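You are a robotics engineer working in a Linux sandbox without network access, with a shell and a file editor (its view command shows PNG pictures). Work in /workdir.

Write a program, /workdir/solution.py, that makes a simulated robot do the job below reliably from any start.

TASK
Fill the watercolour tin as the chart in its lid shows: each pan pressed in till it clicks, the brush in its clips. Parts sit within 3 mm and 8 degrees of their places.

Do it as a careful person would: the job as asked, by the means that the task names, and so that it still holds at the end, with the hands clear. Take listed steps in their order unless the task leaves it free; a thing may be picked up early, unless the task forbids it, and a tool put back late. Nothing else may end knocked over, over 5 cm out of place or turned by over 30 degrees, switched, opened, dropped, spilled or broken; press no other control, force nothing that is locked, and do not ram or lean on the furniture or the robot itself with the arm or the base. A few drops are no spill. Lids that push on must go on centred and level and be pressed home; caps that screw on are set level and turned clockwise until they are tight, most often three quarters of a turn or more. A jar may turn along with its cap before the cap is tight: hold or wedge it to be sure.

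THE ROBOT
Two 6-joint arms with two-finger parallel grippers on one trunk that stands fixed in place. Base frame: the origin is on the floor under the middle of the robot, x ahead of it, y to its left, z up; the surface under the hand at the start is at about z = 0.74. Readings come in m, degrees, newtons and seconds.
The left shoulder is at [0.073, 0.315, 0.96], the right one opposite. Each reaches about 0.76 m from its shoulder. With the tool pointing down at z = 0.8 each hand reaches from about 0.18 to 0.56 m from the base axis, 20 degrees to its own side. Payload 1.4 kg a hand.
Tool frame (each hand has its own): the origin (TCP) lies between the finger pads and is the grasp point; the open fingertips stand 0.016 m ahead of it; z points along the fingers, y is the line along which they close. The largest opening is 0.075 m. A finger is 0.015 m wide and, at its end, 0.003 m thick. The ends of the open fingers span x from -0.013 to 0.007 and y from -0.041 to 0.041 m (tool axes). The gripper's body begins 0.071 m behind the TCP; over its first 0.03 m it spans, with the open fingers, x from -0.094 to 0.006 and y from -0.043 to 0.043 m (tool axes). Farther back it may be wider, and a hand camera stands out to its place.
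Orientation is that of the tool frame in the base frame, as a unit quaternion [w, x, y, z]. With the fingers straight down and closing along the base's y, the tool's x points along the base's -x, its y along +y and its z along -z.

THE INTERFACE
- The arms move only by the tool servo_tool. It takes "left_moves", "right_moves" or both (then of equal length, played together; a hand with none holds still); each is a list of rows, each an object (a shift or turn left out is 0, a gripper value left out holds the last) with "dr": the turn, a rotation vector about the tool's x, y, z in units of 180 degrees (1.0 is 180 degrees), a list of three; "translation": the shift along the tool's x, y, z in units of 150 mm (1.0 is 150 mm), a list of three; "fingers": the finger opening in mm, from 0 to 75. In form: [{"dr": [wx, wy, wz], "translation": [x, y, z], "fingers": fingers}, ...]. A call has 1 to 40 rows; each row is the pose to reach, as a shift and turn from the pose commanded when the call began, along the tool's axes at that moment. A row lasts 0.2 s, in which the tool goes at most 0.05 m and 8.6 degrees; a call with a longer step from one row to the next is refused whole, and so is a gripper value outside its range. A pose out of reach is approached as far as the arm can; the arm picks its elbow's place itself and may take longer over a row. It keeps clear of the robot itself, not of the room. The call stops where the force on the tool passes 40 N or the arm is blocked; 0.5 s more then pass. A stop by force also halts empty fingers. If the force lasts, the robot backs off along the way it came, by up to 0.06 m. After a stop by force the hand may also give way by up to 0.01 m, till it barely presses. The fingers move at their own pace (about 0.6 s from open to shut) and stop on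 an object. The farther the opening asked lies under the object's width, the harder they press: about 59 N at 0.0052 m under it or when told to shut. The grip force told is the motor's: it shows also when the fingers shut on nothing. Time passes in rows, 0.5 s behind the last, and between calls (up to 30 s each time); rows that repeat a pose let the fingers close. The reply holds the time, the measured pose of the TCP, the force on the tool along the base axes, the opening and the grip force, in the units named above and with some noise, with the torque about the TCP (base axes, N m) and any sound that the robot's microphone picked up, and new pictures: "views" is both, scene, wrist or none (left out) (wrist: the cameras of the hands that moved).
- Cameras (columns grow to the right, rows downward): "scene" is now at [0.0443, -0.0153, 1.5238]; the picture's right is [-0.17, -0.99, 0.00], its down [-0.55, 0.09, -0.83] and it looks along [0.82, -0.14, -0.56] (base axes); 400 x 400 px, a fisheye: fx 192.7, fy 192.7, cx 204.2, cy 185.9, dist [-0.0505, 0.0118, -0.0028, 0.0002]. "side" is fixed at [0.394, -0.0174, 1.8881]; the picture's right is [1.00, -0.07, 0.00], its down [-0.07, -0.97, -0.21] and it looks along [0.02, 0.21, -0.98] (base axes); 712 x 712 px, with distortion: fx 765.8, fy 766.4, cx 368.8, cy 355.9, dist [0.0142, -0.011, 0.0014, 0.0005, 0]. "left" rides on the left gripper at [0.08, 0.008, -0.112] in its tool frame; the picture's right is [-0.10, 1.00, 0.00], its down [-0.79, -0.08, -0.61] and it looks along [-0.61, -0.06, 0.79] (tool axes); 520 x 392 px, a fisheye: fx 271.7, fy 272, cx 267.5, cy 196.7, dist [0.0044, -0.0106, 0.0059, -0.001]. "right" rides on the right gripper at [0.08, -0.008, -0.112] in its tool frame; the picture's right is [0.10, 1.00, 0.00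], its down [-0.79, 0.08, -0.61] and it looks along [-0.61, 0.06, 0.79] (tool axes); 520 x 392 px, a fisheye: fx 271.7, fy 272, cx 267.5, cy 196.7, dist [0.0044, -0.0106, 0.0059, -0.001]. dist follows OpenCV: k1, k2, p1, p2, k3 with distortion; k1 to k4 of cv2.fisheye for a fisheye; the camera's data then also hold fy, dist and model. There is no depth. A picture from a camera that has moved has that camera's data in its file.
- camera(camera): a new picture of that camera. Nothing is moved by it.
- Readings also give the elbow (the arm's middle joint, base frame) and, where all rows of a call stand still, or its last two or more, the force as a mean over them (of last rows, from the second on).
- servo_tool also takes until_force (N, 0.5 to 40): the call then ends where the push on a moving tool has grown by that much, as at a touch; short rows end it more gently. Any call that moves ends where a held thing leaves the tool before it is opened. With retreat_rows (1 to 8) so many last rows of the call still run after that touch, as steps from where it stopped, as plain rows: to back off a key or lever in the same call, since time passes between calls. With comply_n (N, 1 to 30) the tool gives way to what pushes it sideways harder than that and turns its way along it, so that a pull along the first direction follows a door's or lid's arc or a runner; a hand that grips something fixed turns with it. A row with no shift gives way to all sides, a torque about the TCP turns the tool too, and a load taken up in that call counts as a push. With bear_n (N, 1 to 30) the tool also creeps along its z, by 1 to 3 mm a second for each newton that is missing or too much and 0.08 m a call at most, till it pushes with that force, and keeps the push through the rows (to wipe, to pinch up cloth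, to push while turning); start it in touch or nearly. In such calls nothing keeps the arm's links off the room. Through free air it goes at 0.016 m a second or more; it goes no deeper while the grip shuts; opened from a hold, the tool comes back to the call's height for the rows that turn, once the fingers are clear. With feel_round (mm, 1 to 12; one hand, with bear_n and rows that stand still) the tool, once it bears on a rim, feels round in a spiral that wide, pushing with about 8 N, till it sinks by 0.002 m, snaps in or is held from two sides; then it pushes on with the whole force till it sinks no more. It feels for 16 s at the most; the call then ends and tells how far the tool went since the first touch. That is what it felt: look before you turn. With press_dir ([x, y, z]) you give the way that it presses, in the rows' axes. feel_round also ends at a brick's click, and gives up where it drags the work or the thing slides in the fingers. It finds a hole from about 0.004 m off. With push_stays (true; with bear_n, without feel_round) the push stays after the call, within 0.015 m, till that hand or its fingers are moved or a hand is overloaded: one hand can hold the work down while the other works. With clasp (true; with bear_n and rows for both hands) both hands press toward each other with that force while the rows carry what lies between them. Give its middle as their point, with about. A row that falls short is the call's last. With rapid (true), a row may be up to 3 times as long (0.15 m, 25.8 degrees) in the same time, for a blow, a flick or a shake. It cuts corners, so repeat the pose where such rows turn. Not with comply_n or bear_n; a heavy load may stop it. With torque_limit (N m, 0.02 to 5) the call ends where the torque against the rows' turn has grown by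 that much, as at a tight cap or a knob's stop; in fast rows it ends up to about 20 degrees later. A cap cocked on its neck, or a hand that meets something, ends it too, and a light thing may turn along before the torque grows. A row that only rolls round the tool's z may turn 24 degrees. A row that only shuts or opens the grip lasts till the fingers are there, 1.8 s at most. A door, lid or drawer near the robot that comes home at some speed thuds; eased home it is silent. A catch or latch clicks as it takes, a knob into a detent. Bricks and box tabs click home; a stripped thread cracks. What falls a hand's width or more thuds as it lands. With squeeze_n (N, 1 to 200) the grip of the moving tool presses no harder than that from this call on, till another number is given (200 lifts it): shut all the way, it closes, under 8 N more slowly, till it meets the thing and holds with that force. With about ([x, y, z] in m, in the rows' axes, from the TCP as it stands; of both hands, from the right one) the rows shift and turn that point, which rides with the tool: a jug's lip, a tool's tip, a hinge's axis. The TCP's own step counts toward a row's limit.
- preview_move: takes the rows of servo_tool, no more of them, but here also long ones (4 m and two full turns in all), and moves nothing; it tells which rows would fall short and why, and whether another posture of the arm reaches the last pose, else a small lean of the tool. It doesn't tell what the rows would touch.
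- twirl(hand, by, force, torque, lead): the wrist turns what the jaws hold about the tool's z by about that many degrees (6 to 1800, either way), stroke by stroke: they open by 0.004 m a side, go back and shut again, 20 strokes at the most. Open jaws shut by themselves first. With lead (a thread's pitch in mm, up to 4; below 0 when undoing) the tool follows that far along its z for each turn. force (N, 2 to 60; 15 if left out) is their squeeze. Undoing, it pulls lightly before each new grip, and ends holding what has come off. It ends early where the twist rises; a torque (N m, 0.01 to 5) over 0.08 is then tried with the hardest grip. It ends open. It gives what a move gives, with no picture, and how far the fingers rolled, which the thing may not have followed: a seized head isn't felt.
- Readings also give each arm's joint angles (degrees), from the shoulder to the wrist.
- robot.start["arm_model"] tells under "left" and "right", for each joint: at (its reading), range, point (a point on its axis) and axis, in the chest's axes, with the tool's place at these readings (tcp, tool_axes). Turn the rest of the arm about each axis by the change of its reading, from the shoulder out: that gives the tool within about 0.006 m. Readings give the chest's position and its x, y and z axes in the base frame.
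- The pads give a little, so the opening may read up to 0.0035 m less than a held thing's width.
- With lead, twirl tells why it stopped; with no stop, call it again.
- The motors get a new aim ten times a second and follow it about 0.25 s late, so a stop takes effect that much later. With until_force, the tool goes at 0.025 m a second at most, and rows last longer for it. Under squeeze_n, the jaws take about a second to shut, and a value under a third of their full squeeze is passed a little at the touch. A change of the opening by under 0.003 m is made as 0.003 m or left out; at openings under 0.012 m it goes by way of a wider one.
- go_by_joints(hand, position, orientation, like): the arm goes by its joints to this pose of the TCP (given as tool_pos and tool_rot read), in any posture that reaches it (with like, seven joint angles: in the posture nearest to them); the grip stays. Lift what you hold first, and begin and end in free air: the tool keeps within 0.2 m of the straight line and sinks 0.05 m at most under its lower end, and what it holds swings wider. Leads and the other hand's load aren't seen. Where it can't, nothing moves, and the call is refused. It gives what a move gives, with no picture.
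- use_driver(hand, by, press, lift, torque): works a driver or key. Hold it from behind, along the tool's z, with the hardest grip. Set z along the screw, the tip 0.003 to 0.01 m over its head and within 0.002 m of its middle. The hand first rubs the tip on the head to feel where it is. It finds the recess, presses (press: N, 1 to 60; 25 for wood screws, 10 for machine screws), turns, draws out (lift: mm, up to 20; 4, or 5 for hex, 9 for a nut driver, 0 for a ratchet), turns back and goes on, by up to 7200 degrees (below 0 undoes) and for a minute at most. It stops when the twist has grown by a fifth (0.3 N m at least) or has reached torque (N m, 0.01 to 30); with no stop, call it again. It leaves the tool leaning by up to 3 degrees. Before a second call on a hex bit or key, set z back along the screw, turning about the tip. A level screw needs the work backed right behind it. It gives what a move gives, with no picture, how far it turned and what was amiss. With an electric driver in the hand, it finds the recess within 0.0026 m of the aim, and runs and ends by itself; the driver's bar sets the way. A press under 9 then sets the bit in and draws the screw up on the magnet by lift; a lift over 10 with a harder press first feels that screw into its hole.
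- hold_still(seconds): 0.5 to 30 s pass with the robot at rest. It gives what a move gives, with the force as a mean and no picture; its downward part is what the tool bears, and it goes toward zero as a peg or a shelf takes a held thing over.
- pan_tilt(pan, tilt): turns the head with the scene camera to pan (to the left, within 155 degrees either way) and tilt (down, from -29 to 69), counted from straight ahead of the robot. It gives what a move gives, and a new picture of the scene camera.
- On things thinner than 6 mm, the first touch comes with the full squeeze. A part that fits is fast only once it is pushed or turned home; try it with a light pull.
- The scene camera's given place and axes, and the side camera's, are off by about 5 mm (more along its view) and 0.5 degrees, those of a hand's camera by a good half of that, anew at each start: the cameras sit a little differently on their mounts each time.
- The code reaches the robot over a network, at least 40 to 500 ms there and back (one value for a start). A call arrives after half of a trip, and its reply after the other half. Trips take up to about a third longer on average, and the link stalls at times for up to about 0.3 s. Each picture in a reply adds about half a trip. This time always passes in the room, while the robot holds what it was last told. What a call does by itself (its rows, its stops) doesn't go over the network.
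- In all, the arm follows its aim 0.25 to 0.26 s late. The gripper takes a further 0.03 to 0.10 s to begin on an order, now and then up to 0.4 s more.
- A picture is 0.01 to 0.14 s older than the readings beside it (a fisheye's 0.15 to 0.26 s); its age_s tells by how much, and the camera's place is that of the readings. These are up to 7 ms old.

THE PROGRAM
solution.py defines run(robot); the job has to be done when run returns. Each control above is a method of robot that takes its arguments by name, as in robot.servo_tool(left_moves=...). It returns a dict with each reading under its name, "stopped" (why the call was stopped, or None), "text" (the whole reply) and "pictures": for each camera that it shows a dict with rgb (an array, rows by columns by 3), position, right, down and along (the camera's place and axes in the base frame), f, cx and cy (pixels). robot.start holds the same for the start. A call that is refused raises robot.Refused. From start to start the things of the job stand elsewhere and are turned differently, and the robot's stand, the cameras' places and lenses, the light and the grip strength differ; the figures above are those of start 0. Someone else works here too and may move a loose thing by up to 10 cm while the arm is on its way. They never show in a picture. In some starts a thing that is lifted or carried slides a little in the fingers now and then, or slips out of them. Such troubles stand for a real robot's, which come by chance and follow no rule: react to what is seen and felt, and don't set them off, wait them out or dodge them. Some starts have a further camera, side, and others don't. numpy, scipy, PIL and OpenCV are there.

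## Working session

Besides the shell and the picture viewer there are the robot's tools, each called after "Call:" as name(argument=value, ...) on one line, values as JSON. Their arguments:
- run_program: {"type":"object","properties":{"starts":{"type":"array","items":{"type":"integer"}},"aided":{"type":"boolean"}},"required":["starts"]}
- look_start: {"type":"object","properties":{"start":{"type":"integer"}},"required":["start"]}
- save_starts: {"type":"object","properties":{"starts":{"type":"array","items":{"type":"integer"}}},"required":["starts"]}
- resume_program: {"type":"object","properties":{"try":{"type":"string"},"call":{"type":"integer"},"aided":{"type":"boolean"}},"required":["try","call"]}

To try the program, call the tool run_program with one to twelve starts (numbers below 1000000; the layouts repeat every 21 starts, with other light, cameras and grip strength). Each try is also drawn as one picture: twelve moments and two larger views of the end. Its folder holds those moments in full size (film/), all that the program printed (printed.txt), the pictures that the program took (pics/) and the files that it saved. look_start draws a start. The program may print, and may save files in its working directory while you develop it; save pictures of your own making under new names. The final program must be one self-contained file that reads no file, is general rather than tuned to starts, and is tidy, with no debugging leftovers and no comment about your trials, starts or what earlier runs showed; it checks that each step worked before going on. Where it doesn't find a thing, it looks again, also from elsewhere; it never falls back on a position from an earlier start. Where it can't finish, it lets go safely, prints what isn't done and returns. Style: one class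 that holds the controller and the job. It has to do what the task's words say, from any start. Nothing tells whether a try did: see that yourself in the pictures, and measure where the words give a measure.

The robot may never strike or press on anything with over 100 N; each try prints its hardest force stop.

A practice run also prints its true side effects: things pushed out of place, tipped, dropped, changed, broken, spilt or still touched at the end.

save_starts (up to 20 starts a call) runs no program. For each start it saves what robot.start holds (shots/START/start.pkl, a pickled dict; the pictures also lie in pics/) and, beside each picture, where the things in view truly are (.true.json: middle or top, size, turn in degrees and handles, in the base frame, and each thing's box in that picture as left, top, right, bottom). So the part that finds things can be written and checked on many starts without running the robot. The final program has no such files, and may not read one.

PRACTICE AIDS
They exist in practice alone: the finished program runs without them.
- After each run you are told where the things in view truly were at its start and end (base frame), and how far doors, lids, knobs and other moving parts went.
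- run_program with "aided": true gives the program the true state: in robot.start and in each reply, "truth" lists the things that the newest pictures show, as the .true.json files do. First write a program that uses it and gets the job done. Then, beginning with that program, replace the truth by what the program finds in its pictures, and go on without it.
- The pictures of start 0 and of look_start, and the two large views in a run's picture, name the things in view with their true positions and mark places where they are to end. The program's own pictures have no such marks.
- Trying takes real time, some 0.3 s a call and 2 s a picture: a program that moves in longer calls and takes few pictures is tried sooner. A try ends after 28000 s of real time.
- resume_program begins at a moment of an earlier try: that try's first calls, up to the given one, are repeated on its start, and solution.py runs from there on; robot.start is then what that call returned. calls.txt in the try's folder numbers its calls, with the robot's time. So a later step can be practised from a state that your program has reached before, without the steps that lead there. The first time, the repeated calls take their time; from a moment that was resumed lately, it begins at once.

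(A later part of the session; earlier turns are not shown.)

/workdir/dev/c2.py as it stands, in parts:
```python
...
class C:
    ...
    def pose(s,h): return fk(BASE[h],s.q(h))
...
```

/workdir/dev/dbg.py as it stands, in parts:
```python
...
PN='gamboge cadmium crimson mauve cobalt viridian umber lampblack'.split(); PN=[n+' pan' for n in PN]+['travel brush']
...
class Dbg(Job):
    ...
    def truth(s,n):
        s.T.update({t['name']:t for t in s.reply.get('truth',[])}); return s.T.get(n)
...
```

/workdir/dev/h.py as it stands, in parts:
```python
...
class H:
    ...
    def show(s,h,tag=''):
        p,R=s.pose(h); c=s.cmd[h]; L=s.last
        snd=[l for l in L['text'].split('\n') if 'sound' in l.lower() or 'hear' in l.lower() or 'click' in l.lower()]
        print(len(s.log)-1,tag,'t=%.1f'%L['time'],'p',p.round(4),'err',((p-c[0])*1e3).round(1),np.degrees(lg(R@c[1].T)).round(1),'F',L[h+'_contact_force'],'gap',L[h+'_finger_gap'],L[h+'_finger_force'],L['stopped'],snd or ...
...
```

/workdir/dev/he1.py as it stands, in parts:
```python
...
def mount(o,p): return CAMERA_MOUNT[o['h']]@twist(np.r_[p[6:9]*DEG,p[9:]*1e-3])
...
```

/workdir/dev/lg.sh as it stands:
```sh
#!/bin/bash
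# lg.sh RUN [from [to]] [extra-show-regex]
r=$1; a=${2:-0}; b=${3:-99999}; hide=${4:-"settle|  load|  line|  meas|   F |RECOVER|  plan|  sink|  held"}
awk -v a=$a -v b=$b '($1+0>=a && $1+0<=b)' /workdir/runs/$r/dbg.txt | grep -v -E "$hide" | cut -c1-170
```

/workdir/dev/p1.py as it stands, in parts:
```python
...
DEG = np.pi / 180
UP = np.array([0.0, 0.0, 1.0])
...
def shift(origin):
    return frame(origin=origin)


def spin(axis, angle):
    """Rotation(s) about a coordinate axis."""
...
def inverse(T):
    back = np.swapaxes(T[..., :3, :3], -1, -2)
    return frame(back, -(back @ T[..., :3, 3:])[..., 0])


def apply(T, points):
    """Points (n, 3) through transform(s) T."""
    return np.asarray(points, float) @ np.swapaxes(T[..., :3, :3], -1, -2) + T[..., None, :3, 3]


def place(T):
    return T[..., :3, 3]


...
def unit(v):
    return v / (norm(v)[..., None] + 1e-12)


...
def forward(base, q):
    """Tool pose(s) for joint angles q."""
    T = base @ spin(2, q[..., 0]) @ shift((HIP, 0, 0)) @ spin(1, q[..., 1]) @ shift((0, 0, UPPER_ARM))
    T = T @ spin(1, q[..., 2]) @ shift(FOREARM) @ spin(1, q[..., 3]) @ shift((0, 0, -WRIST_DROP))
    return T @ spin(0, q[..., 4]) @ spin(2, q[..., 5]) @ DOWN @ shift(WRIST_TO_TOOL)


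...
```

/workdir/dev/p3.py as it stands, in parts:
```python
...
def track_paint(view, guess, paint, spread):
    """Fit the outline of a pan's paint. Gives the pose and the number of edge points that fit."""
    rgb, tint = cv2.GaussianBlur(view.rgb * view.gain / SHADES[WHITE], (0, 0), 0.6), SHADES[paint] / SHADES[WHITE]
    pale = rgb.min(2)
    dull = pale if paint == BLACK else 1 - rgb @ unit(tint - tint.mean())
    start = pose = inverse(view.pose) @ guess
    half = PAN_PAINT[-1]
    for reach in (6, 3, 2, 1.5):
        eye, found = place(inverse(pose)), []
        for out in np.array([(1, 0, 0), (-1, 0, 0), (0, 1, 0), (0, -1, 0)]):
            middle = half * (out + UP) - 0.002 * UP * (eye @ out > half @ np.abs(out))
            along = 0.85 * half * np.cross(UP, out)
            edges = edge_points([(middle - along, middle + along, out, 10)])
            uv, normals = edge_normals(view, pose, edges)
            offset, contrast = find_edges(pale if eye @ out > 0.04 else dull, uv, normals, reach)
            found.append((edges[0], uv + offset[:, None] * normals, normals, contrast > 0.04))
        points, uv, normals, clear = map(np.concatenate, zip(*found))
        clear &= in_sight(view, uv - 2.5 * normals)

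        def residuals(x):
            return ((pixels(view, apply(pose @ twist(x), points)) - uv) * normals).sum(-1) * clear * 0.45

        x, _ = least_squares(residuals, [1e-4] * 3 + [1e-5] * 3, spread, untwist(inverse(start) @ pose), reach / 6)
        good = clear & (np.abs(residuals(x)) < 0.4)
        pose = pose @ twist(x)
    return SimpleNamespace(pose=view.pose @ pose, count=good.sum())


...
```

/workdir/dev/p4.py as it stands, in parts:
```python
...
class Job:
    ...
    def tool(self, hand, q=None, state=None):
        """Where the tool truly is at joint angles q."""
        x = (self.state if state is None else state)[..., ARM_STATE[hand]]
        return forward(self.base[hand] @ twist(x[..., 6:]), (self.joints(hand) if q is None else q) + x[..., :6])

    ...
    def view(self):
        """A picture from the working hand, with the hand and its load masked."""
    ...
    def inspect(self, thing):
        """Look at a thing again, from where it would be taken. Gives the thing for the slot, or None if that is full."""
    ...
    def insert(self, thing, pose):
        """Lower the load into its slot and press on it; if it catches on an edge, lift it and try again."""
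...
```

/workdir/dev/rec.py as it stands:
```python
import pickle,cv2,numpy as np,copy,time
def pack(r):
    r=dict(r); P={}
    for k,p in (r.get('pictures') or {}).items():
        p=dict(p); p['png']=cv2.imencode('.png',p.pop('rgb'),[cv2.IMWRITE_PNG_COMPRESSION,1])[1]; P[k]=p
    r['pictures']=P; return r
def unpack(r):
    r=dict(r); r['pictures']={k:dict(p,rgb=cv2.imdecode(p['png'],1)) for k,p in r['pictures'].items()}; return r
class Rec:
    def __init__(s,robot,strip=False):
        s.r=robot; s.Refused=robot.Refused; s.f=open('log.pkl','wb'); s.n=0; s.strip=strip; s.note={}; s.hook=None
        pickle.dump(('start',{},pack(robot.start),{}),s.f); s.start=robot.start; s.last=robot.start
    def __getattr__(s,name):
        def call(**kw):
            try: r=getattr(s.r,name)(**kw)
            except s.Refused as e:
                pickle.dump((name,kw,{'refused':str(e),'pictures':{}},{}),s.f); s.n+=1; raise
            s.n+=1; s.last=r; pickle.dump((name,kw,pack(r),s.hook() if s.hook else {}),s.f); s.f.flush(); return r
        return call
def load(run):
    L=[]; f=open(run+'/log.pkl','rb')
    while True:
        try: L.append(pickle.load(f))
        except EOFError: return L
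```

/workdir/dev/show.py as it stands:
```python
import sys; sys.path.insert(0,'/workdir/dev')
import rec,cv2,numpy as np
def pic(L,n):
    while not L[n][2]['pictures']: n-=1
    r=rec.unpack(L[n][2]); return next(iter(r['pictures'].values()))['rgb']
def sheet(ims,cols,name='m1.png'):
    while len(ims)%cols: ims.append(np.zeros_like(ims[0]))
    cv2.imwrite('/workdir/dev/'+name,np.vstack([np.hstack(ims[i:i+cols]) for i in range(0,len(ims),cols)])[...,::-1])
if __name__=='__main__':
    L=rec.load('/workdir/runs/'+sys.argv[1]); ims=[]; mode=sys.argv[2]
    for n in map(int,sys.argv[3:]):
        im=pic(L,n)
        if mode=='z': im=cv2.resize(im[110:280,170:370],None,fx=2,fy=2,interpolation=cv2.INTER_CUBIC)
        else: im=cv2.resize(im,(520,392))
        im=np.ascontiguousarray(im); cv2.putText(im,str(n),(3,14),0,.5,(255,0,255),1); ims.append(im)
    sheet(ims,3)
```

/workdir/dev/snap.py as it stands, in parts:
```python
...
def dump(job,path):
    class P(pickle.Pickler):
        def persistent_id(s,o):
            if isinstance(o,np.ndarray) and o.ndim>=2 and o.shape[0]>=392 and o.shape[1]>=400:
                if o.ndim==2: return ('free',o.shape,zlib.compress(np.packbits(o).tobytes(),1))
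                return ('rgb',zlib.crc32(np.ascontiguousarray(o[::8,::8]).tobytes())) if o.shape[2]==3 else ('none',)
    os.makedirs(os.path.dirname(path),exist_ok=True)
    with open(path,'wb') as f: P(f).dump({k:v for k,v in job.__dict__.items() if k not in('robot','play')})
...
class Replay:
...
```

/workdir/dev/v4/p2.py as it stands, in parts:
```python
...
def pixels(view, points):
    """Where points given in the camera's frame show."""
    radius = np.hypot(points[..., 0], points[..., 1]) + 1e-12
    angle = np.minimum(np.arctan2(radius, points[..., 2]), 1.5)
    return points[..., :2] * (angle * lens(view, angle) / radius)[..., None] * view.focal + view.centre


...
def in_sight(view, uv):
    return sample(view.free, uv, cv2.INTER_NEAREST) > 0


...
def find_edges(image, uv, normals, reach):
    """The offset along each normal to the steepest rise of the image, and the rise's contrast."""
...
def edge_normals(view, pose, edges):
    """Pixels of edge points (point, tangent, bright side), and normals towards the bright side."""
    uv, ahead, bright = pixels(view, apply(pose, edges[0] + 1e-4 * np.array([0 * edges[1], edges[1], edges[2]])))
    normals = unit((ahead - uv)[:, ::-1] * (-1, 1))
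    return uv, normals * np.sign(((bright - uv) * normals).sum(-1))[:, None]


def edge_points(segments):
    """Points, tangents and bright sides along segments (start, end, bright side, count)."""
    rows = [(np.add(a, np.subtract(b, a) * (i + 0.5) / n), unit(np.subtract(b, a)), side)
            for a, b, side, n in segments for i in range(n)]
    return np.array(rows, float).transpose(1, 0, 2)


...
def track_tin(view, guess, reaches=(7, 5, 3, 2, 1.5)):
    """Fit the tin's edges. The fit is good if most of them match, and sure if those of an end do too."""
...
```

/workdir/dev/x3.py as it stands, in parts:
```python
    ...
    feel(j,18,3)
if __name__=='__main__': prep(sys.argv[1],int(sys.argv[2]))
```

```bash
cd /workdir; export OPENBLAS_NUM_THREADS=1; cat > dev/e3.py <<'E'
import sys; sys.path.insert(0,'/workdir/dev')
import re,glob
from p1 import *
np.set_printoptions(suppress=True,precision=1,linewidth=200)
f=lambda s:np.array(s.split(),float)
S={}; R=[]
for r in sum([glob.glob('/workdir/runs/%s_start*'%a) for a in sys.argv[1:]],[]):
    lines=open(r+'/dbg.txt').read().split('\n')
    for i,l in enumerate(lines):
        m=re.search(r'edge .* tin \[(.*?)\]',l)
        if m: yaw=f(m[1])[2]*DEG
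        m=re.search(r'HANDLE (\w+)',l)
        if m: c=m[1]
        m=re.search(r'plan (\w+) (\w+) .*pitch (\S+) w (\d+).*\[(.*?)\]',l)
        if m: fin=m[2]=='final'; q=f(m[5])*DEG; pitch=float(m[3]); w=int(m[4]); k=0
        m=re.search(r'sink n\d \[(.*?)\] true \[(.*?)\]',l)
        if m and fin and abs(f(m[2])).max()<12:
            T=forward(np.eye(4),q); x=unit(T[:3,0]*(1,1,0)); B=np.array([x,np.cross(UP,x),UP])
            tr=B@spin(2,yaw)[:3,:3]@f(m[2]); es=B@f(m[1]); nxt=[a for a in lines[i+1:i+7]]
            ok='snap' if 'snap' in ''.join(nxt[:3]) or 'snap' in lines[i-1] else 'feel' if any('FEEL' in a and 'True' in a for a in nxt) else 'no'
            k+=1; R.append((r.split('/')[-1],l.split()[0],c,pitch,w,tr,es,ok,k))
for c in set(r[2] for r in R):
    d=np.array([r[5]-r[6] for r in R if r[2]==c and r[8]==1]); print('%10s'%c,len(d),'true-est',np.median(d,0),d.std(0))
d=np.array([np.r_[r[5],r[6],r[5]-r[6]] for r in R if r[8]==1 and r[2]!='travel']); print(len(d),np.median(d,0),d.std(0))
print({k:sum(r[7]==k for r in R if r[2]!='travel') for k in('snap','feel','no')})
for r in R:
    if r[7]!='snap' and r[2]!='travel': print(*r)
E
python dev/e3.py 030 028
```

```text
    cobalt 11 true-est [ 0.4 -0.4  0.6] [0.8 0.8 1.2]
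    travel 10 true-est [-0.6  0.  -0.3] [0.7 0.6 1.1]
   gamboge 13 true-est [1.5 0.1 0.7] [1.6 0.5 0.8]
   crimson 10 true-est [-0.   0.3  1. ] [1.5 0.9 0.8]
  viridian 11 true-est [ 0.4 -0.  -0.1] [0.7 0.5 0.8]
   cadmium 10 true-est [0.6 0.7 1. ] [1.5 1.  0.9]
     mauve 11 true-est [0.3 0.2 1.2] [1.  0.8 1.1]
 lampblack 15 true-est [0.8 0.3 1.5] [0.9 0.9 1.2]
     umber 11 true-est [-0.3 -0.1  0. ] [0.8 0.9 1.1]
92 [ 0.3 -0.1  2.   0.1 -0.1  1.5  0.4  0.2  0.8] [1.3 0.7 1.2 0.9 0.6 0.7 1.2 0.8 1.1]
{'snap': 66, 'feel': 4, 'no': 40}
030_start26 80 gamboge 17.0 30 [3.2 0.3 4. ] [1.2 0.3 1.7] feel 1
030_start26 155 cobalt 4.0 30 [ 0.5 -0.7  1. ] [-0.1 -0.2  0.4] no 1
030_start26 170 cobalt 4.0 30 [ 0.5 -0.7  2. ] [0.2 0.2 1.2] no 2
030_start26 239 viridian 7.0 30 [-0.5 -0.2  1. ] [-0.4 -0.2  1.5] no 1
030_start26 252 viridian 7.0 30 [ 0.5 -0.1  2. ] [0.2 0.  1.7] no 2
030_start26 434 mauve 8.0 30 [ 0.5 -1.2  2. ] [-0.7 -0.3  0.4] no 1
030_start26 454 mauve 8.0 30 [ 0.5 -1.2  2. ] [-0.1 -0.7  0.2] no 2
030_start34 95 gamboge 7.0 30 [ 1.1 -0.1  2. ] [-0.2 -0.7  1.3] no 1
030_start34 114 gamboge 7.0 30 [-0.3 -0.1  1. ] [ 0.1 -0.8  1.1] no 2
030_start34 156 cadmium 6.0 30 [0.5 0.5 1. ] [0.3 0.2 0.5] no 1
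030_start34 169 cadmium 6.0 30 [0.5 0.5 2. ] [-0.3 -0.2  1. ] no 2
030_start34 284 cobalt 2.0 30 [ 0.1 -1.   1. ] [-0.7  0.7  1.2] no 1
030_start34 447 lampblack -9.0 30 [-0.1 -0.9  1. ] [-0.8  0.9 -1.6] feel 1
030_start32 380 umber 15.0 30 [0.3 1.  1. ] [-0.2  0.5  1.5] no 1
030_start25 88 cadmium 14.0 30 [ 4.5 -0.3  5. ] [1.1 0.2 3.4] no 1
030_start25 105 cadmium 14.0 30 [ 3.5 -0.4  4. ] [-0.2 -1.6  2.5] no 2
030_start25 297 gamboge 12.0 30 [3.5 1.3 5. ] [-0.6 -0.2  2.9] no 1
030_start25 318 gamboge 12.0 30 [4.6 0.4 5. ] [0.  0.4 3. ] no 2
030_start25 419 crimson 13.0 30 [ 4.3 -0.   5. ] [-0.  -0.8  2.6] no 1
030_start36 107 crimson 18.0 30 [ 0.3 -0.4  3. ] [1.  0.4 1.8] no 1
030_start23 82 gamboge 23.0 30 [2.3 2.1 4. ] [0.4 2.  2.1] no 1
030_start23 498 lampblack 8.0 30 [ 3.8 -0.2  5. ] [ 1.3 -0.7  0.8] no 1
030_start23 516 lampblack 8.0 30 [3.6 0.9 5. ] [0.5 0.4 1.5] no 2
030_start23 589 lampblack 8.0 30 [ 3.8 -0.1  4. ] [ 1.1 -1.3  0.7] no 1
030_start23 605 lampblack 8.0 30 [ 5.  -0.8  3. ] [ 2.1 -0.1  0.6] no 2
030_start23 681 lampblack 7.0 30 [2.5 0.6 4. ] [ 0.8 -0.   1.6] no 1
030_start23 700 lampblack 7.0 30 [ 3.8 -0.1  4. ] [ 1.  -0.8  0.5] no 2
030_start23 775 lampblack 6.0 30 [ 2.8 -0.4  4. ] [ 1.5 -0.   1.9] no 1
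030_start23 792 lampblack 6.0 30 [ 3.8 -0.2  4. ] [ 0.5 -0.6  1.6] no 2
030_start23 868 lampblack 7.0 30 [2.5 0.6 4. ] [ 0.9 -0.4  1.4] no 1
030_start23 885 lampblack 7.0 30 [ 4.8 -1.4  4. ] [ 1.9 -0.8  0.7] no 2
030_start31 138 cobalt -25.0 30 [1.3 0.6 4. ] [0.1 0.2 0.7] no 1
030_start31 157 cobalt -25.0 30 [-0.4 -0.9  3. ] [-0.4 -0.   0.3] no 2
030_start31 229 viridian 8.0 30 [ 1.  -1.2  3. ] [ 0.5 -0.4  1.6] feel 1
030_start31 261 cadmium 6.0 30 [0.3 1.3 1. ] [ 0.2 -0.2  0.5] feel 1
030_start31 293 mauve 5.0 30 [ 1.4 -0.8  3. ] [ 0.5 -0.9  1.5] no 1
030_start31 313 mauve 5.0 30 [0.9 0.5 2. ] [-0.3  0.   0.2] no 2
030_start31 344 umber 5.0 30 [ 1.9 -0.2  4. ] [ 0.2 -0.1  1.5] no 1
028_start28 205 cadmium 22.0 30 [0.5 0.7 1. ] [-0.9 -0.8  1.8] no 1
028_start26 73 gamboge 17.0 30 [3.2 0.3 4. ] [ 1.2 -0.4  1.8] no 1
028_start26 169 cobalt 5.0 30 [-0.5 -0.7  2. ] [-0.2 -0.4  0.4] no 1
028_start22 166 mauve 12.0 30 [-0.6 -0.3  3. ] [-1.4 -0.5  1.8] no 1
028_start22 544 mauve 2.0 30 [2.9 0.3 4. ] [ 2.  -0.1  1.7] no 1
028_start21 75 gamboge 7.0 30 [-0.4  0.8  1. ] [0.1 0.9 0.5] no 1
```

```bash
cd /workdir; dev/lg.sh 030_start26 150 196 "settle|meas|line|load" | cut -c1-120; dev/lg.sh 030_start34 85 135 "settle|meas|line|load" | cut -c1-120;  dev/lg.sh 030_start25 68 112 "settle|meas|line" | cut -c1-120; grep -h -B2 -A1 "heard.*snap" runs/030_start*/dbg.txt | grep "   F" | awk '{gsub(/[\[\],]/,""); print $5}' | sort -n | awk '{a[NR]=$1} END{print NR,a[1],a[int(NR/4)],a[int(NR/2)],a[int(3*NR/4)],a[NR]}'
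```

```text
155   sink n2 [0.1 0.2 0.4] true [ 0.5 -0.7  1. ] yaw 0 tilt 1
156    F [-3.6, 2.9, 10.4] press 0.7694 true [ 0.5 -0.7  1. ] yaw 0 tilt 1
157    F [-0.2, 0.2, 15.6] press 0.7681 true [ 0.5 -0.7  1. ] yaw 0 tilt 1
158    F [-1.3, 0.9, 1.9] press 0.7717 true [-0.5 -0.7  1. ] yaw 0 tilt 0
160   FEEL None False true [-0.6  0.2  1. ] yaw 0 tilt 2
170   sink n1 [-0.2 -0.2  1.2] true [ 0.5 -0.7  2. ] yaw 0 tilt 1
171    F [-0.8, 2.2, 8.5] press 0.7696 true [ 0.5 -0.7  1. ] yaw 0 tilt 1
172    F [0.0, 0.7, 13.3] press 0.7681 true [ 0.5 -0.7  1. ] yaw 0 tilt 1
173    F [0.7, 0.1, 4.4] press 0.7716 true [ 0.5 -0.7  1. ] yaw 0 tilt 1
175   FEEL None False true [-0.6  0.2  1. ] yaw 0 tilt 2
179   review err [-0.9 -0.1  1. ] tilt 0/0 True
179   left cobalt pan true [-0.6  0.2  1. ] yaw 0 tilt 0
179 HANDLE cobalt pan t=482 err [-0.9 -0.1  1. ] tilt 0/0
179   POKE true [-0.6  0.2  1. ] yaw 0 tilt 0
189   sink n5 [-0.7  0.2  2. ] 
190    F [-2.7, 1.5, 11.9] press 0.7737 true [-0.6  0.2  1. ] yaw 0 tilt 2
191    heard snap
191    F [-0.1, 0.1, 18.6] press 0.7716 true [-0.5 -0.7  0. ] yaw 0 tilt 2
192    F [-1.3, 1.1, 3.3] press 0.7754 true [-0.5 -0.7  0. ] yaw 0 tilt 0
192   DONE cobalt pan true [-0.5 -0.7  0. ] yaw 0 tilt 0
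192 HANDLE viridian pan t=510 err [-0.1  1.6  0.7] tilt 33/31
195   tin moved [3.1 2.6 0. ]
195   plan left stop 14.0 pitch 35 w 19 up 0.82 [-19.  19.  49. -84. -34. -66.]
 95   sink n2 [-0.3  0.7  1.3] true [-1.1  0.1  2. ] yaw 0 tilt 1
 96    F [-1.5, -0.9, 9.2] press 0.7693 true [-1.1  0.1  1. ] yaw 0 tilt 1
 97    F [-2.7, -1.5, 16.6] press 0.7679 true [-1.1  0.1  1. ] yaw 0 tilt 1
 98    F [-4.0, -2.1, 2.3] press 0.771 true [-1.1  0.1  1. ] yaw 0 tilt 1
100   FEEL None False true [0.3 0.1 1. ] yaw -1 tilt 2
114   sink n1 [-0.6  0.5  1.1] true [0.3 0.1 1. ] yaw 0 tilt 2
115    F [-2.6, -1.5, 9.7] press 0.769 true [0.3 0.1 1. ] yaw 0 tilt 2
116    F [-0.9, -0.5, 14.2] press 0.7677 true [0.3 0.1 1. ] yaw 0 tilt 2
117    F [0.0, -0.2, 2.5] press 0.7711 true [0.3 0.1 1. ] yaw 0 tilt 2
119   FEEL None False true [0.3 0.1 1. ] yaw 0 tilt 2
123   review err [-1.9 -0.8  1. ] tilt 0/0 True
123   left gamboge pan true [0.3 0.1 1. ] yaw 0 tilt 0
123 HANDLE gamboge pan t=346 err [-1.9 -0.8  1. ] tilt 0/0
123   POKE true [0.3 0.1 1. ] yaw 0 tilt 0
131   sink n3 [-0.8 -0.3  1.6] 
132    F [-0.5, 1.3, 10.6] press 0.7731 true [0.3 0.1 1. ] yaw 0 tilt 1
133    heard snap
133    F [-3.3, -2.3, 18.1] press 0.7711 true [0.3 0.1 0. ] yaw 0 tilt 0
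134    F [3.0, 1.2, 4.4] press 0.7747 true [0.3 0.1 0. ] yaw 0 tilt 0
134   DONE gamboge pan true [0.3 0.1 0. ] yaw 0 tilt 0
134 HANDLE cadmium pan t=372 err [ 0.3 -0.7 -0.3] tilt 0/0
 72   sink n1 [-0.6  0.1  0.6] 
 73   held [ 1.2  0.  18.5] gap 0.0289 True
 73   plan right final 1.9 pitch 10 w 30 up 1.00 [ 31.  67. -43. -31.   5.  51.]
 76   load [-0.  -0.3 19.6] turn [-0.   4.1  0. ] true [ 1.6 -2.  18.8] tilt 11/7
 76   tin moved [ -7.6 -10.4   0. ]
 76   plan right final 1.7 pitch 14 w 30 up 1.00 [ 29.  59. -28. -41.   9.  53.]
 78   load [-0.1 -0.2 19.7] turn [-0.   3.6  0. ] true [ 1.5 -3.1 18.3] tilt 1/4
 78   no tin False
 80   load [-0.1 -0.1 19.7] turn [-0.  4.  0.] true [ 1.9 -3.  18.5] tilt 0/4
 83   load [-0.3 -0.  19.6] turn [0.  2.6 0. ] true [ 2.4 -3.5 18.4] tilt 1/4
 88   sink n5 [ 0.1 -1.1  3.4] true [-4.5  0.3  5. ] yaw -1 tilt 3
 89    F [-5.5, -2.8, 13.1] press 0.7727 true [-4.5  0.3  5. ] yaw -1 tilt 3
 90    F [-1.7, 0.0, 18.4] press 0.7713 true [-4.5  0.3  4. ] yaw -1 tilt 3
 91    F [-2.8, -2.0, 1.0] press 0.775 true [-4.5  0.3  4. ] yaw -1 tilt 2
 93   FEEL None False true [-3.4 -0.6  5. ] yaw -1 tilt 3
 95   load [-0.1 -0.3 19.5] turn [-0.   4.2  0. ] true [ 3.4 -3.5 19.3] tilt 1/3
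 97   load [-0.4  0.  19.9] turn [0.  4.3 0. ] true [ 3.3 -3.3 18.6] tilt 0/3
100   load [-0.2 -0.1 19.7] turn [0. 4. 0.] true [ 3.3 -3.6 18.4] tilt 0/3
105   sink n5 [-1.6  0.4  2.5] true [-3.5  0.4  4. ] yaw -1 tilt 2
106    F [-2.5, -1.2, 12.7] press 0.7724 true [-3.5  0.4  4. ] yaw -1 tilt 2
107    F [-4.2, -2.7, 18.0] press 0.771 true [-3.5  0.4  4. ] yaw -1 tilt 2
108    F [-2.8, -0.8, 2.0] press 0.775 true [-3.5  0.4  4. ] yaw -1 tilt 2
110   FEEL None False true [-3.5  0.4  5. ] yaw -1 tilt 3
104 true 10.1 11.9 16.0 18.6
```

```bash
cd /workdir/dev; export OPENBLAS_NUM_THREADS=1; rm -rf v5; mkdir v5; cp p1.py p2.py p3.py p4.py dbg.py v5/; cat > e4.py <<'E'
import sys,pickle,snap,dbg,p4
from p4 import *
class C(dbg.Dbg):
    out=[]; low=False
    def lower(s,*a):
        s.low=True
        try: return super().lower(*a)
        finally: s.low=False
    def track_load(s,view):
        s.v0=copy(view); s.v0.free=view.free.copy(); del s.v0.odds; super().track_load(view)
    def see_tin(s,view,search=False):
        before=view.pose.copy(); prior=s.tin; r=super().see_tin(view,search)
        if s.low and s.load and s.load is not s.brush:
            t,w=s.truth(dbg.PN[s.slot]),s.truth('watercolour tin'); l=s.load
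            C.out.append(dict(run=run,n=s.robot.n,slot=s.slot,view=s.v0,free=np.packbits(view.free),mount=s.mount[s.hand],grasped=l.grasped,held=l.held,seen=r is not None,
                 tin=inverse(view.pose)@(s.tin if r is None else r),prior=inverse(before)@prior,est=inverse(view.pose)@s.tin,pan=t,tray=w))
        return r
for run in sys.argv[1:]:
    dbg.LOG=open('/dev/null','w'); dbg.SNAP=None; C.out=[]; j=C(snap.Replay('/workdir/runs/'+run)); p4.print=j.say
    try: j.run()
    except snap.Stop: print('stopped')
    print(run,j.robot.n,len(j.robot.L),len(C.out)); pickle.dump(C.out,open('/tmp/hov_%s.pkl'%run,'wb'))
E
(python e4.py 030_start23 030_start26 030_start31 &  python e4.py 030_start25 030_start32 030_start34 030_start36; wait)
```

```text
030_start23 895 896 58
030_start26 569 570 33
030_start31 454 455 33
030_start25 698 699 39
030_start32 439 440 27
030_start34 515 516 30
030_start36 602 603 32
```

```bash
cd /workdir/dev; export OPENBLAS_NUM_THREADS=1; cat > e5.py <<'E'
import sys,pickle,glob
from p4 import *
np.set_printoptions(suppress=True,precision=1,linewidth=200)
D=sum([pickle.load(open(f,'rb')) for f in sorted(glob.glob('/tmp/hov_*.pkl'))],[])
def true_rel(d):
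    w=d['tray']; T=shift([*w['centre'][:2],TABLE])@spin(2,w['yaw']*DEG); return apply(inverse(T),[d['pan']['centre']])[0]
def error(d,held,tin='tin'):
    """true minus estimated place of the pan over the tin: towards the camera, across, up"""
    P=inverse(d[tin])@inverse(d['mount']); x=unit(P[:3,0]*(1,1,0)); return np.array([x,np.cross(UP,x),UP])@(true_rel(d)-place(P@held))*1e3
def report(name,E,by=('slot',)):
    E=np.array(E); print(name,'mean',E.mean(0),'sd',E.std(0),'rms %.2f'%np.sqrt((E[:,:2]**2).sum(1).mean()),'>2: %d/%d'%((np.abs(E[:,0])>2).sum(),len(E)))
    for key in by:
        print('   ',' '.join('%s:%.1f/%.1f/%.1f'%(str(k)[-2:],*E[[d[key]==k for d in D]].mean(0)) for k in sorted(set(d[key] for d in D))))
def fit(d,f=track_paint,k=(1,1)):
    v=d['view']; tool=v.pose@inverse(d['mount']); across=np.abs(d['grasped'][1,:3])>.7
    spread=np.r_[np.where(across,0.03*k[0],0.004),np.where(across,0.0004,0.0012*k[1])]
    r=f(v,tool@d['grasped'],d['slot'],spread); return inverse(tool)@r.pose if r.count>7 else d['grasped']
if __name__=='__main__':
    for tin in('tin','est','prior'):
        report('held '+tin,[error(d,d['held'],tin) for d in D],('slot','run')); report('grasp '+tin,[error(d,d['grasped'],tin) for d in D],('slot','run'))
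    report('stiff',[error(d,fit(d,k=(.2,1))) for d in D],('slot','run'))
    print([ (d['run'][-2:],d['n']) for d in D if not d['seen']])
E
python e5.py
```

```text
held tin mean [1.2 0.1 0.4] sd [1.4 0.7 1.2] rms 1.94 >2: 71/252
    0:1.9/0.4/0.4 1:1.2/0.1/0.1 2:1.4/0.1/0.2 3:0.6/-0.4/0.1 4:0.2/-0.4/0.3 5:0.6/-0.2/-0.2 6:0.5/-0.2/-0.2 7:2.1/0.5/1.6
    23:1.9/0.1/1.1 25:1.8/0.2/-0.0 26:1.0/0.2/0.3 31:1.0/-0.3/1.0 32:0.9/-0.1/-0.1 34:0.6/-0.3/0.4 36:0.4/0.4/-0.3
grasp tin mean [ 0.5  0.  -0.1] sd [1.1 0.6 1.1] rms 1.39 >2: 25/252
    0:1.2/0.2/-0.3 1:0.5/0.0/-0.5 2:0.5/0.1/-0.2 3:0.3/-0.2/-0.3 4:-0.1/0.0/-0.3 5:0.2/-0.1/-0.3 6:-0.1/-0.1/-0.5 7:1.0/0.1/1.0
    23:0.8/-0.4/0.7 25:0.8/0.3/-1.0 26:0.4/0.0/-0.0 31:0.5/-0.1/0.1 32:0.2/0.1/-0.1 34:0.3/-0.2/-0.2 36:0.2/0.5/-0.7
held est mean [1.4 0.1 0.3] sd [1.5 0.7 1.2] rms 2.15 >2: 78/252
    0:2.4/0.3/0.3 1:1.3/-0.1/-0.1 2:1.5/0.2/0.0 3:0.6/-0.4/-0.2 4:0.1/-0.2/0.3 5:0.9/-0.2/-0.1 6:0.5/0.3/-0.4 7:2.4/0.4/1.6
    23:2.1/0.1/1.3 25:2.1/0.2/-0.2 26:1.1/0.0/0.2 31:1.1/-0.1/0.6 32:1.0/0.2/-0.4 34:0.7/-0.4/0.2 36:0.5/0.4/-0.4
grasp est mean [ 0.7  0.  -0.2] sd [1.3 0.7 1.1] rms 1.59 >2: 40/252
    0:1.6/0.2/-0.4 1:0.6/-0.2/-0.7 2:0.6/0.1/-0.4 3:0.3/-0.2/-0.5 4:-0.2/0.2/-0.3 5:0.5/-0.2/-0.2 6:-0.0/0.3/-0.7 7:1.3/-0.0/1.0
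    23:1.0/-0.4/0.9 25:1.1/0.3/-1.2 26:0.5/-0.1/-0.1 31:0.6/0.2/-0.2 32:0.3/0.3/-0.4 34:0.4/-0.3/-0.4 36:0.2/0.5/-0.8
held prior mean [1.4 0.1 0.3] sd [1.6 0.9 1.2] rms 2.30 >2: 84/252
    0:2.5/0.3/0.3 1:1.2/-0.2/-0.1 2:1.4/0.3/-0.0 3:0.6/-0.4/-0.2 4:0.1/-0.1/0.3 5:1.1/-0.3/-0.1 6:0.5/0.4/-0.4 7:2.6/0.4/1.6
    23:2.2/0.0/1.3 25:2.0/0.3/-0.3 26:1.2/0.0/0.2 31:1.2/0.1/0.6 32:1.0/0.3/-0.4 34:0.8/-0.5/0.2 36:0.4/0.4/-0.4
grasp prior mean [ 0.7  0.  -0.2] sd [1.4 0.9 1.2] rms 1.79 >2: 55/252
    0:1.7/0.2/-0.4 1:0.5/-0.2/-0.8 2:0.5/0.2/-0.4 3:0.3/-0.2/-0.6 4:-0.3/0.3/-0.3 5:0.7/-0.2/-0.2 6:-0.1/0.4/-0.7 7:1.4/-0.0/1.0
    23:1.1/-0.4/0.9 25:1.0/0.4/-1.2 26:0.6/-0.1/-0.1 31:0.7/0.3/-0.2 32:0.4/0.4/-0.4 34:0.4/-0.4/-0.4 36:0.2/0.5/-0.8
stiff mean [1.6 0.  0.7] sd [1.5 0.7 1.3] rms 2.31 >2: 80/252
    0:2.5/0.4/0.9 1:1.6/0.1/0.5 2:1.9/0.2/0.6 3:0.9/-0.4/0.3 4:0.5/-0.4/0.6 5:0.8/-0.2/-0.1 6:0.8/-0.1/-0.0 7:2.7/0.4/2.1
    23:2.4/0.1/1.4 25:2.5/0.2/0.4 26:1.2/0.1/0.6 31:1.4/-0.3/1.2 32:1.2/-0.1/0.1 34:1.1/-0.3/0.7 36:0.9/0.4/-0.0
[('23', 196), ('23', 199), ('23', 201), ('23', 249), ('23', 251), ('23', 255), ('23', 381), ('25', 78), ('36', 409)]
```

```bash
cd /workdir/dev; export OPENBLAS_NUM_THREADS=1; cat > e6.py <<'E'
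from e5 import *
import functools
def edges_of(view, guess, paint, lin=False):
    rgb, tint = cv2.GaussianBlur(view.rgb * view.gain / SHADES[WHITE], (0, 0), 0.6), SHADES[paint] / SHADES[WHITE]
    pale = rgb.min(2); dull = pale if paint == BLACK else 1 - rgb @ unit(tint - tint.mean())
    pose = inverse(view.pose) @ guess; half = PAN_PAINT[-1]; eye=place(inverse(pose)); res={}
    for out in np.array([(1, 0, 0), (-1, 0, 0), (0, 1, 0), (0, -1, 0)]):
        middle = half * (out + UP) - 0.002 * UP * (eye @ out > half @ np.abs(out)); along = 0.85 * half * np.cross(UP, out)
        edges = edge_points([(middle - along, middle + along, out, 10)]); uv, normals = edge_normals(view, pose, edges)
        offset, contrast = find_edges(pale if eye @ out > 0.04 else dull, uv, normals, 4)
        ok=(contrast>.04)&in_sight(view, uv - 2.5 * normals)
        key='near' if eye@out>.04 else 'far' if eye@out<-.04 else 'side%d'%(out.sum()>0)
        res[key]=np.median(offset[ok]) if ok.sum()>3 else np.nan
    return [res.get(k,np.nan) for k in('near','far','side0','side1')]
R=np.array([edges_of(d['view'],d['view'].pose@inverse(d['mount'])@d['grasped'],d['slot']) for d in D])
E=np.array([error(d,d['grasped']) for d in D])
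np.set_printoptions(precision=2)
for k in range(8):
    m=np.array([d['slot']==k for d in D]); r=R[m]; print(k,np.nanmedian(r,0),np.nanstd(r,0),np.isnan(r).sum(0),'width',np.nanmedian(r[:,2]+r[:,3]).round(2),np.nanstd(r[:,2]+r[:,3]).round(2))
for run in sorted(set(d['run'] for d in D)):
    m=np.array([d['run']==run for d in D]); r=R[m]; print(run,np.nanmedian(r,0),'width',np.nanmedian(r[:,2]+r[:,3]).round(2))
ok=np.isfinite(R).all(1); X=np.c_[R[ok,:2],R[ok,2]+R[ok,3],np.ones(ok.sum())]
for i in (0,2): c=np.linalg.lstsq(X,E[ok,i],rcond=None)[0]; print('regress',c,E[ok,i].std(),(E[ok,i]-X@c).std())
import show
ims=[]
for d in D[::11][:18]:
    v=d['view']; P=inverse(d['mount'])@d['grasped']; c=pixels(v,place(P)).astype(int); im=cv2.resize(v.rgb[c[1]-28:c[1]+28,c[0]-40:c[0]+40],None,fx=3,fy=3,interpolation=cv2.INTER_CUBIC)
    for p in pixels(v,apply(P,PAN_PAINT[1::2])): cv2.circle(im,tuple(((p-c+(40,28)+.5)*3).astype(int)),1,(0,255,255),-1)
    cv2.putText(im,'%s %.1f'%(d['run'][-2:],error(d,d['grasped'])[0]),(3,14),0,.5,(255,0,255),1); ims.append(im)
show.sheet(ims,6)
E
python e6.py
```

```text
0 [-0.69 -0.56   nan -0.78] [0.84 1.09  nan 0.05] [ 0  6 34 31] width nan nan
1 [-0.93  0.34   nan   nan] [1.26 1.7   nan  nan] [ 0  4 35 35] width nan nan
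2 [-0.89 -0.31   nan   nan] [0.45 1.58  nan  nan] [ 0  6 30 30] width nan nan
3 [-0.31 -0.87   nan   nan] [0.64 1.96  nan  nan] [ 0  5 27 27] width nan nan
4 [-0.33 -0.4    nan   nan] [0.8  0.83  nan  nan] [ 6  8 27 27] width nan nan
5 [-0.88 -0.4    nan   nan] [0.55 0.92  nan  nan] [ 0 15 24 24] width nan nan
6 [-0.97 -0.73   nan   nan] [0.69 0.71  nan  nan] [ 0 12 27 27] width nan nan
7 [-1.16 -0.17   nan   nan] [1.32 1.18  nan  nan] [ 0  5 48 48] width nan nan
030_start23 [-1.09 -0.01   nan   nan] width nan
030_start25 [-1.19 -0.55   nan   nan] width nan
030_start26 [-0.73 -0.4    nan   nan] width nan
030_start31 [-0.31 -0.64   nan   nan] width nan
030_start32 [-1.08  0.44   nan -0.78] width nan
030_start34 [-0.35 -0.52   nan   nan] width nan
030_start36 [-0.64 -0.26   nan   nan] width nan
regress [0. 0. 0. 0.] nan nan
regress [0. 0. 0. 0.] nan nan/workdir/dev/e6.py:19: RuntimeWarning: All-NaN slice encountered
  m=np.array([d['slot']==k for d in D]); r=R[m]; print(k,np.nanmedian(r,0),np.nanstd(r,0),np.isnan(r).sum(0),'width',np.nanmedian(r[:,2]+r[:,3]).round(2),np.nanstd(r[:,2]+r[:,3]).round(2))
numpy/lib/_nanfunctions_impl.py:2015: RuntimeWarning: Degrees of freedom <= 0 for slice.
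  var = nanvar(a, axis=axis, dtype=dtype, out=out, ddof=ddof,
/workdir/dev/e6.py:21: RuntimeWarning: All-NaN slice encountered
  m=np.array([d['run']==run for d in D]); r=R[m]; print(run,np.nanmedian(r,0),'width',np.nanmedian(r[:,2]+r[:,3]).round(2))
numpy/_core/_methods.py:222: RuntimeWarning: Degrees of freedom <= 0 for slice
  ret = _var(a, axis=axis, dtype=dtype, out=out, ddof=ddof,
numpy/_core/_methods.py:180: RuntimeWarning: invalid value encountered in divide
  arrmean = um.true_divide(arrmean, div, out=arrmean,
numpy/_core/_methods.py:214: RuntimeWarning: invalid value encountered in scalar divide
  ret = ret.dtype.type(ret / rcount)
```

View /workdir/dev/m1.png

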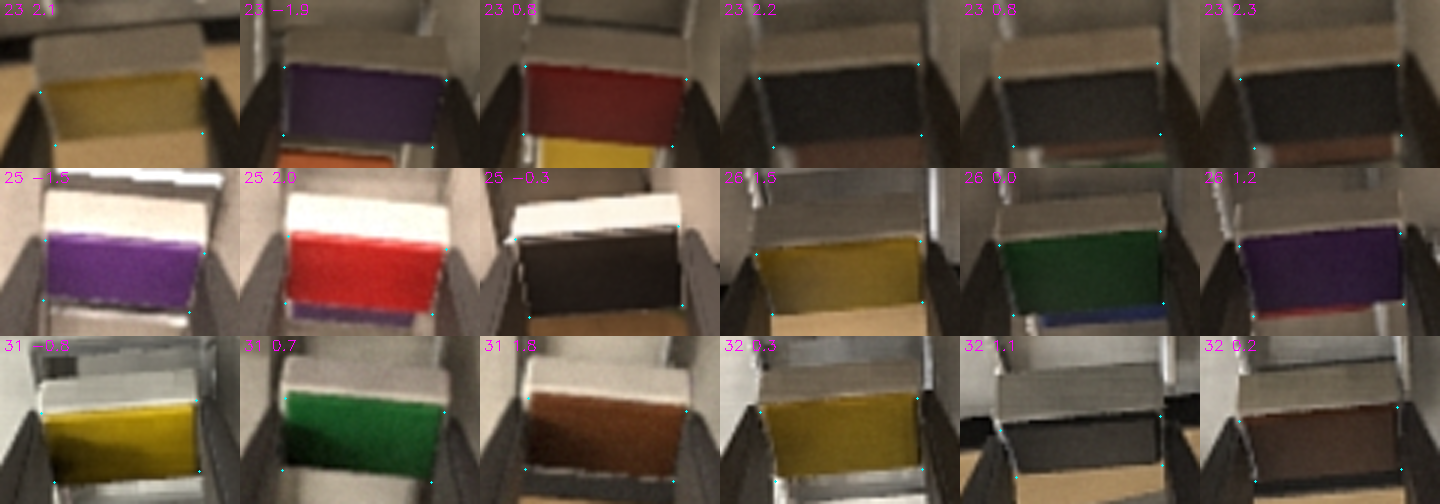

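```bash
cd /workdir/dev; export OPENBLAS_NUM_THREADS=1; cat > e7.py <<'E'
from e5 import *
import p3,inspect
src=inspect.getsource(p3.track_paint)
def variant(*subs):
    s=src
    for a,b in subs: assert a in s,a; s=s.replace(a,b)
    g=dict(vars(p3)); exec(s,g); return g['track_paint']
if __name__=='__main__':
  for drop,bias,w,k in ((.0015,0,.45,(1,1)),(.0015,.4,.45,(1,1)),(.001,.3,.45,(1,1)),(.001,.3,.45,(.3,1)),(.0005,.3,.45,(.3,1)),(.0005,.3,.2,(.3,1)),(0,.3,.3,(.3,1))):
    f=variant(('0.002 * UP','%g * UP'%drop),('uv + offset[:, None]','uv + (offset[:, None] + %g)'%bias),('* 0.45','* %g'%w),('< 0.4)','< %g)'%(.9*w)))
    report(str((drop,bias,w,k)),[error(d,fit(d,f,k)) for d in D],('slot','run'))
E
python e7.py
```

```text
(0.0015, 0, 0.45, (1, 1)) mean [0.9 0.  0.4] sd [1.4 0.7 1.1] rms 1.78 >2: 66/252
    0:1.7/0.3/0.4 1:0.9/0.1/-0.0 2:1.1/0.2/0.1 3:0.3/-0.4/0.1 4:0.0/-0.4/0.2 5:0.4/-0.2/-0.1 6:0.2/-0.1/-0.2 7:1.9/0.5/1.6
    23:1.7/0.1/1.1 25:1.5/0.2/-0.1 26:0.7/0.2/0.3 31:0.8/-0.3/0.9 32:0.6/-0.1/-0.1 34:0.4/-0.2/0.2 36:0.1/0.4/-0.4
(0.0015, 0.4, 0.45, (1, 1)) mean [ 0.6  0.1 -0.1] sd [1.3 0.6 1. ] rms 1.58 >2: 53/252
    0:1.3/0.3/-0.1 1:0.5/0.0/-0.4 2:0.7/0.1/-0.2 3:0.1/-0.3/-0.2 4:-0.3/-0.1/-0.6 5:0.1/-0.1/-0.3 6:-0.1/-0.1/-0.5 7:1.5/0.4/1.1
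    23:1.3/0.0/0.8 25:1.1/0.2/-0.7 26:0.4/0.2/-0.1 31:0.4/-0.2/0.1 32:0.4/-0.0/-0.2 34:0.1/-0.2/-0.3 36:-0.2/0.5/-0.7
(0.001, 0.3, 0.45, (1, 1)) mean [ 0.4  0.1 -0. ] sd [1.3 0.6 1.1] rms 1.53 >2: 47/252
    0:1.2/0.3/-0.1 1:0.3/0.0/-0.4 2:0.6/0.2/-0.2 3:-0.1/-0.3/-0.2 4:-0.4/-0.2/-0.5 5:-0.0/-0.1/-0.2 6:-0.2/-0.1/-0.5 7:1.3/0.5/1.1
    23:1.2/0.1/0.8 25:0.9/0.2/-0.6 26:0.2/0.2/-0.1 31:0.2/-0.3/0.2 32:0.2/-0.0/-0.2 34:-0.1/-0.2/-0.4 36:-0.4/0.5/-0.6
(0.001, 0.3, 0.45, (0.3, 1)) mean [ 0.2  0.1 -0.2] sd [1.4 0.7 1.1] rms 1.59 >2: 44/252
    0:0.9/0.3/-0.2 1:0.1/0.1/-0.5 2:0.1/0.2/-0.5 3:-0.4/-0.3/-0.4 4:-0.7/-0.2/-0.7 5:-0.2/-0.1/-0.3 6:-0.4/-0.2/-0.6 7:1.1/0.5/1.0
    23:1.0/0.1/0.8 25:0.8/0.2/-0.7 26:-0.2/0.2/-0.3 31:-0.0/-0.3/0.1 32:-0.1/-0.0/-0.3 34:-0.4/-0.2/-0.7 36:-0.7/0.5/-0.7
(0.0005, 0.3, 0.45, (0.3, 1)) mean [-0.2  0.1 -0.3] sd [1.4 0.6 1.2] rms 1.57 >2: 32/252
    0:0.6/0.2/-0.3 1:-0.4/0.0/-0.7 2:-0.2/0.2/-0.5 3:-0.7/-0.3/-0.3 4:-1.0/-0.2/-0.8 5:-0.5/-0.1/-0.2 6:-0.8/-0.2/-0.7 7:0.7/0.5/0.7
    23:0.6/0.1/0.7 25:0.4/0.2/-0.9 26:-0.4/0.2/-0.2 31:-0.4/-0.3/-0.1 32:-0.4/-0.0/-0.3 34:-0.9/-0.2/-1.0 36:-1.1/0.5/-0.8
(0.0005, 0.3, 0.2, (0.3, 1)) mean [0.1 0.  0. ] sd [1.3 0.6 1. ] rms 1.42 >2: 32/252
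    0:0.8/0.2/-0.0 1:-0.1/0.0/-0.3 2:0.1/0.1/-0.2 3:-0.5/-0.3/-0.1 4:-0.7/-0.1/-0.3 5:-0.3/-0.1/-0.1 6:-0.5/-0.1/-0.3 7:0.9/0.3/0.9
    23:0.7/-0.1/0.8 25:0.5/0.3/-0.8 26:-0.1/0.1/0.1 31:-0.0/-0.2/0.3 32:-0.1/0.0/0.0 34:-0.4/-0.2/-0.4 36:-0.6/0.5/-0.4
(0, 0.3, 0.3, (0.3, 1)) mean [-0.3  0.  -0. ] sd [1.3 0.6 1.1] rms 1.49 >2: 31/252
    0:0.6/0.2/-0.0 1:-0.5/0.0/-0.4 2:-0.2/0.1/-0.2 3:-0.8/-0.3/0.0 4:-1.0/-0.2/-0.5 5:-0.6/-0.1/-0.0 6:-0.9/-0.2/-0.4 7:0.5/0.4/0.8
    23:0.4/-0.1/0.9 25:0.3/0.2/-0.8 26:-0.5/0.1/0.2 31:-0.4/-0.3/0.1 32:-0.5/-0.0/0.1 34:-0.8/-0.2/-0.6 36:-1.0/0.5/-0.5
```

```bash
cd /workdir/dev; export OPENBLAS_NUM_THREADS=1; cat > e8.py <<'E'
from e7 import *
import itertools
f=variant(('0.002 * UP','0.001 * UP'),('uv + offset[:, None]','uv + (offset[:, None] + .3)'),('* 0.45','* .25'),('< 0.4)','< .23)'))
rows=[]
for (run,slot),g in itertools.groupby(D,key=lambda d:(d['run'],d['slot'])):
    g=list(g); P=inverse(g[0]['tin'])@inverse(g[0]['mount']); s=np.sign(P[0,0])
    E=np.mean([error(d,fit(d,f,(.3,1))) for d in g],0); G=np.mean([error(d,d['grasped']) for d in g],0); fits=[track_tin(SimpleNamespace(**{**vars(d['view']),'pose':np.eye(4),'free':np.unpackbits(d['free'])[:392*520].reshape(392,520)}),d['tin']) for d in g]
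    F=np.mean([error({**d,'tin':t.pose},d['grasped']) for d,t in zip(g,fits)],0)
    rows.append((s*WELL_X[slot]*1e3,run[-2:],slot,len(g),E,G,F,np.degrees(-np.arcsin(P[2,0])),fits[0].count,fits[0].shown,fits[0].sure))
rows.sort(key=lambda r:r[0])
for x,g in itertools.groupby(rows,key=lambda r:r[0]):
    g=list(g); print('%4.0f'%x,len(g),'fit',np.mean([r[4] for r in g],0),'grasp',np.mean([r[5] for r in g],0),'raw tin',np.mean([r[6] for r in g],0),' '.join('%s/%d:%.1f(%.0f°)'%(r[1],r[2],r[4][0],r[7]) for r in g))
E
python e8.py
```

```text
 -77 6 fit [ 0.8 -0.   0.5] grasp [ 1.1 -0.2  0.3] raw tin [ 1.1 -0.2  0.3] 23/0:1.7(23°) 25/7:-0.4(0°) 26/0:1.3(16°) 31/7:-0.4(18°) 32/7:0.8(28°) 36/0:1.6(26°)
 -55 6 fit [-0.6 -0.2 -0.3] grasp [-0.3 -0.4 -0.5] raw tin [-0.2 -0.3 -0.6] 23/1:-2.5(18°) 25/6:-1.5(30°) 26/1:0.4(5°) 31/6:0.7(6°) 32/6:0.0(15°) 36/1:-0.5(22°)
 -33 6 fit [-0.1  0.1 -0.1] grasp [ 0.2 -0.1 -0.2] raw tin [ 0.2 -0.1 -0.2] 23/2:0.8(14°) 26/2:-0.3(7°) 31/5:-0.0(8°) 32/5:-0.3(13°) 34/2:0.1(8°) 36/2:-0.8(17°)
 -11 5 fit [-1.2 -0.2 -0.7] grasp [-0.7 -0.1 -0.6] raw tin [-0.7  0.1 -0.8] 23/3:-2.4(14°) 25/4:-3.1(21°) 26/3:0.2(7°) 32/4:-0.5(7°) 36/3:-0.3(13°)
  11 9 fit [-0.2 -0.3 -0.3] grasp [ 0.2 -0.2 -0.5] raw tin [ 0.2 -0.2 -0.5] 23/4:-0.5(9°) 25/3:-2.2(17°) 26/4:0.1(4°) 31/4:-0.0(-25°) 31/3:0.9(5°) 32/3:0.2(25°) 34/3:0.2(11°) 34/4:0.4(2°) 36/4:-1.1(13°)
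  33 8 fit [ 0.2 -0.1 -0.3] grasp [ 0.5 -0.  -0.2] raw tin [ 0.5 -0.  -0.2] 23/5:0.8(10°) 25/2:2.0(13°) 25/5:0.8(27°) 26/5:-0.5(7°) 31/2:-0.6(27°) 32/2:0.1(6°) 34/5:-0.1(3°) 36/5:-0.7(7°)
  55 9 fit [ 0.1 -0.  -0.6] grasp [ 0.3  0.  -0.4] raw tin [ 0.3  0.  -0.4] 23/6:-1.6(5°) 25/1:2.4(13°) 25/1:1.2(14°) 26/6:-0.3(6°) 31/1:0.1(6°) 32/1:0.6(7°) 34/1:-0.5(5°) 34/6:-0.7(-3°) 36/6:-0.4(18°)
  77 9 fit [ 0.3  0.4 -0.4] grasp [ 0.4  0.4 -0.4] raw tin [ 0.4  0.5 -0.4] 23/7:2.0(8°) 25/0:2.8(12°) 25/0:0.8(13°) 26/7:-0.2(7°) 31/0:-0.5(7°) 32/0:-0.3(7°) 34/0:-0.5(6°) 34/7:-0.0(-9°) 36/7:-1.3(8°)
```

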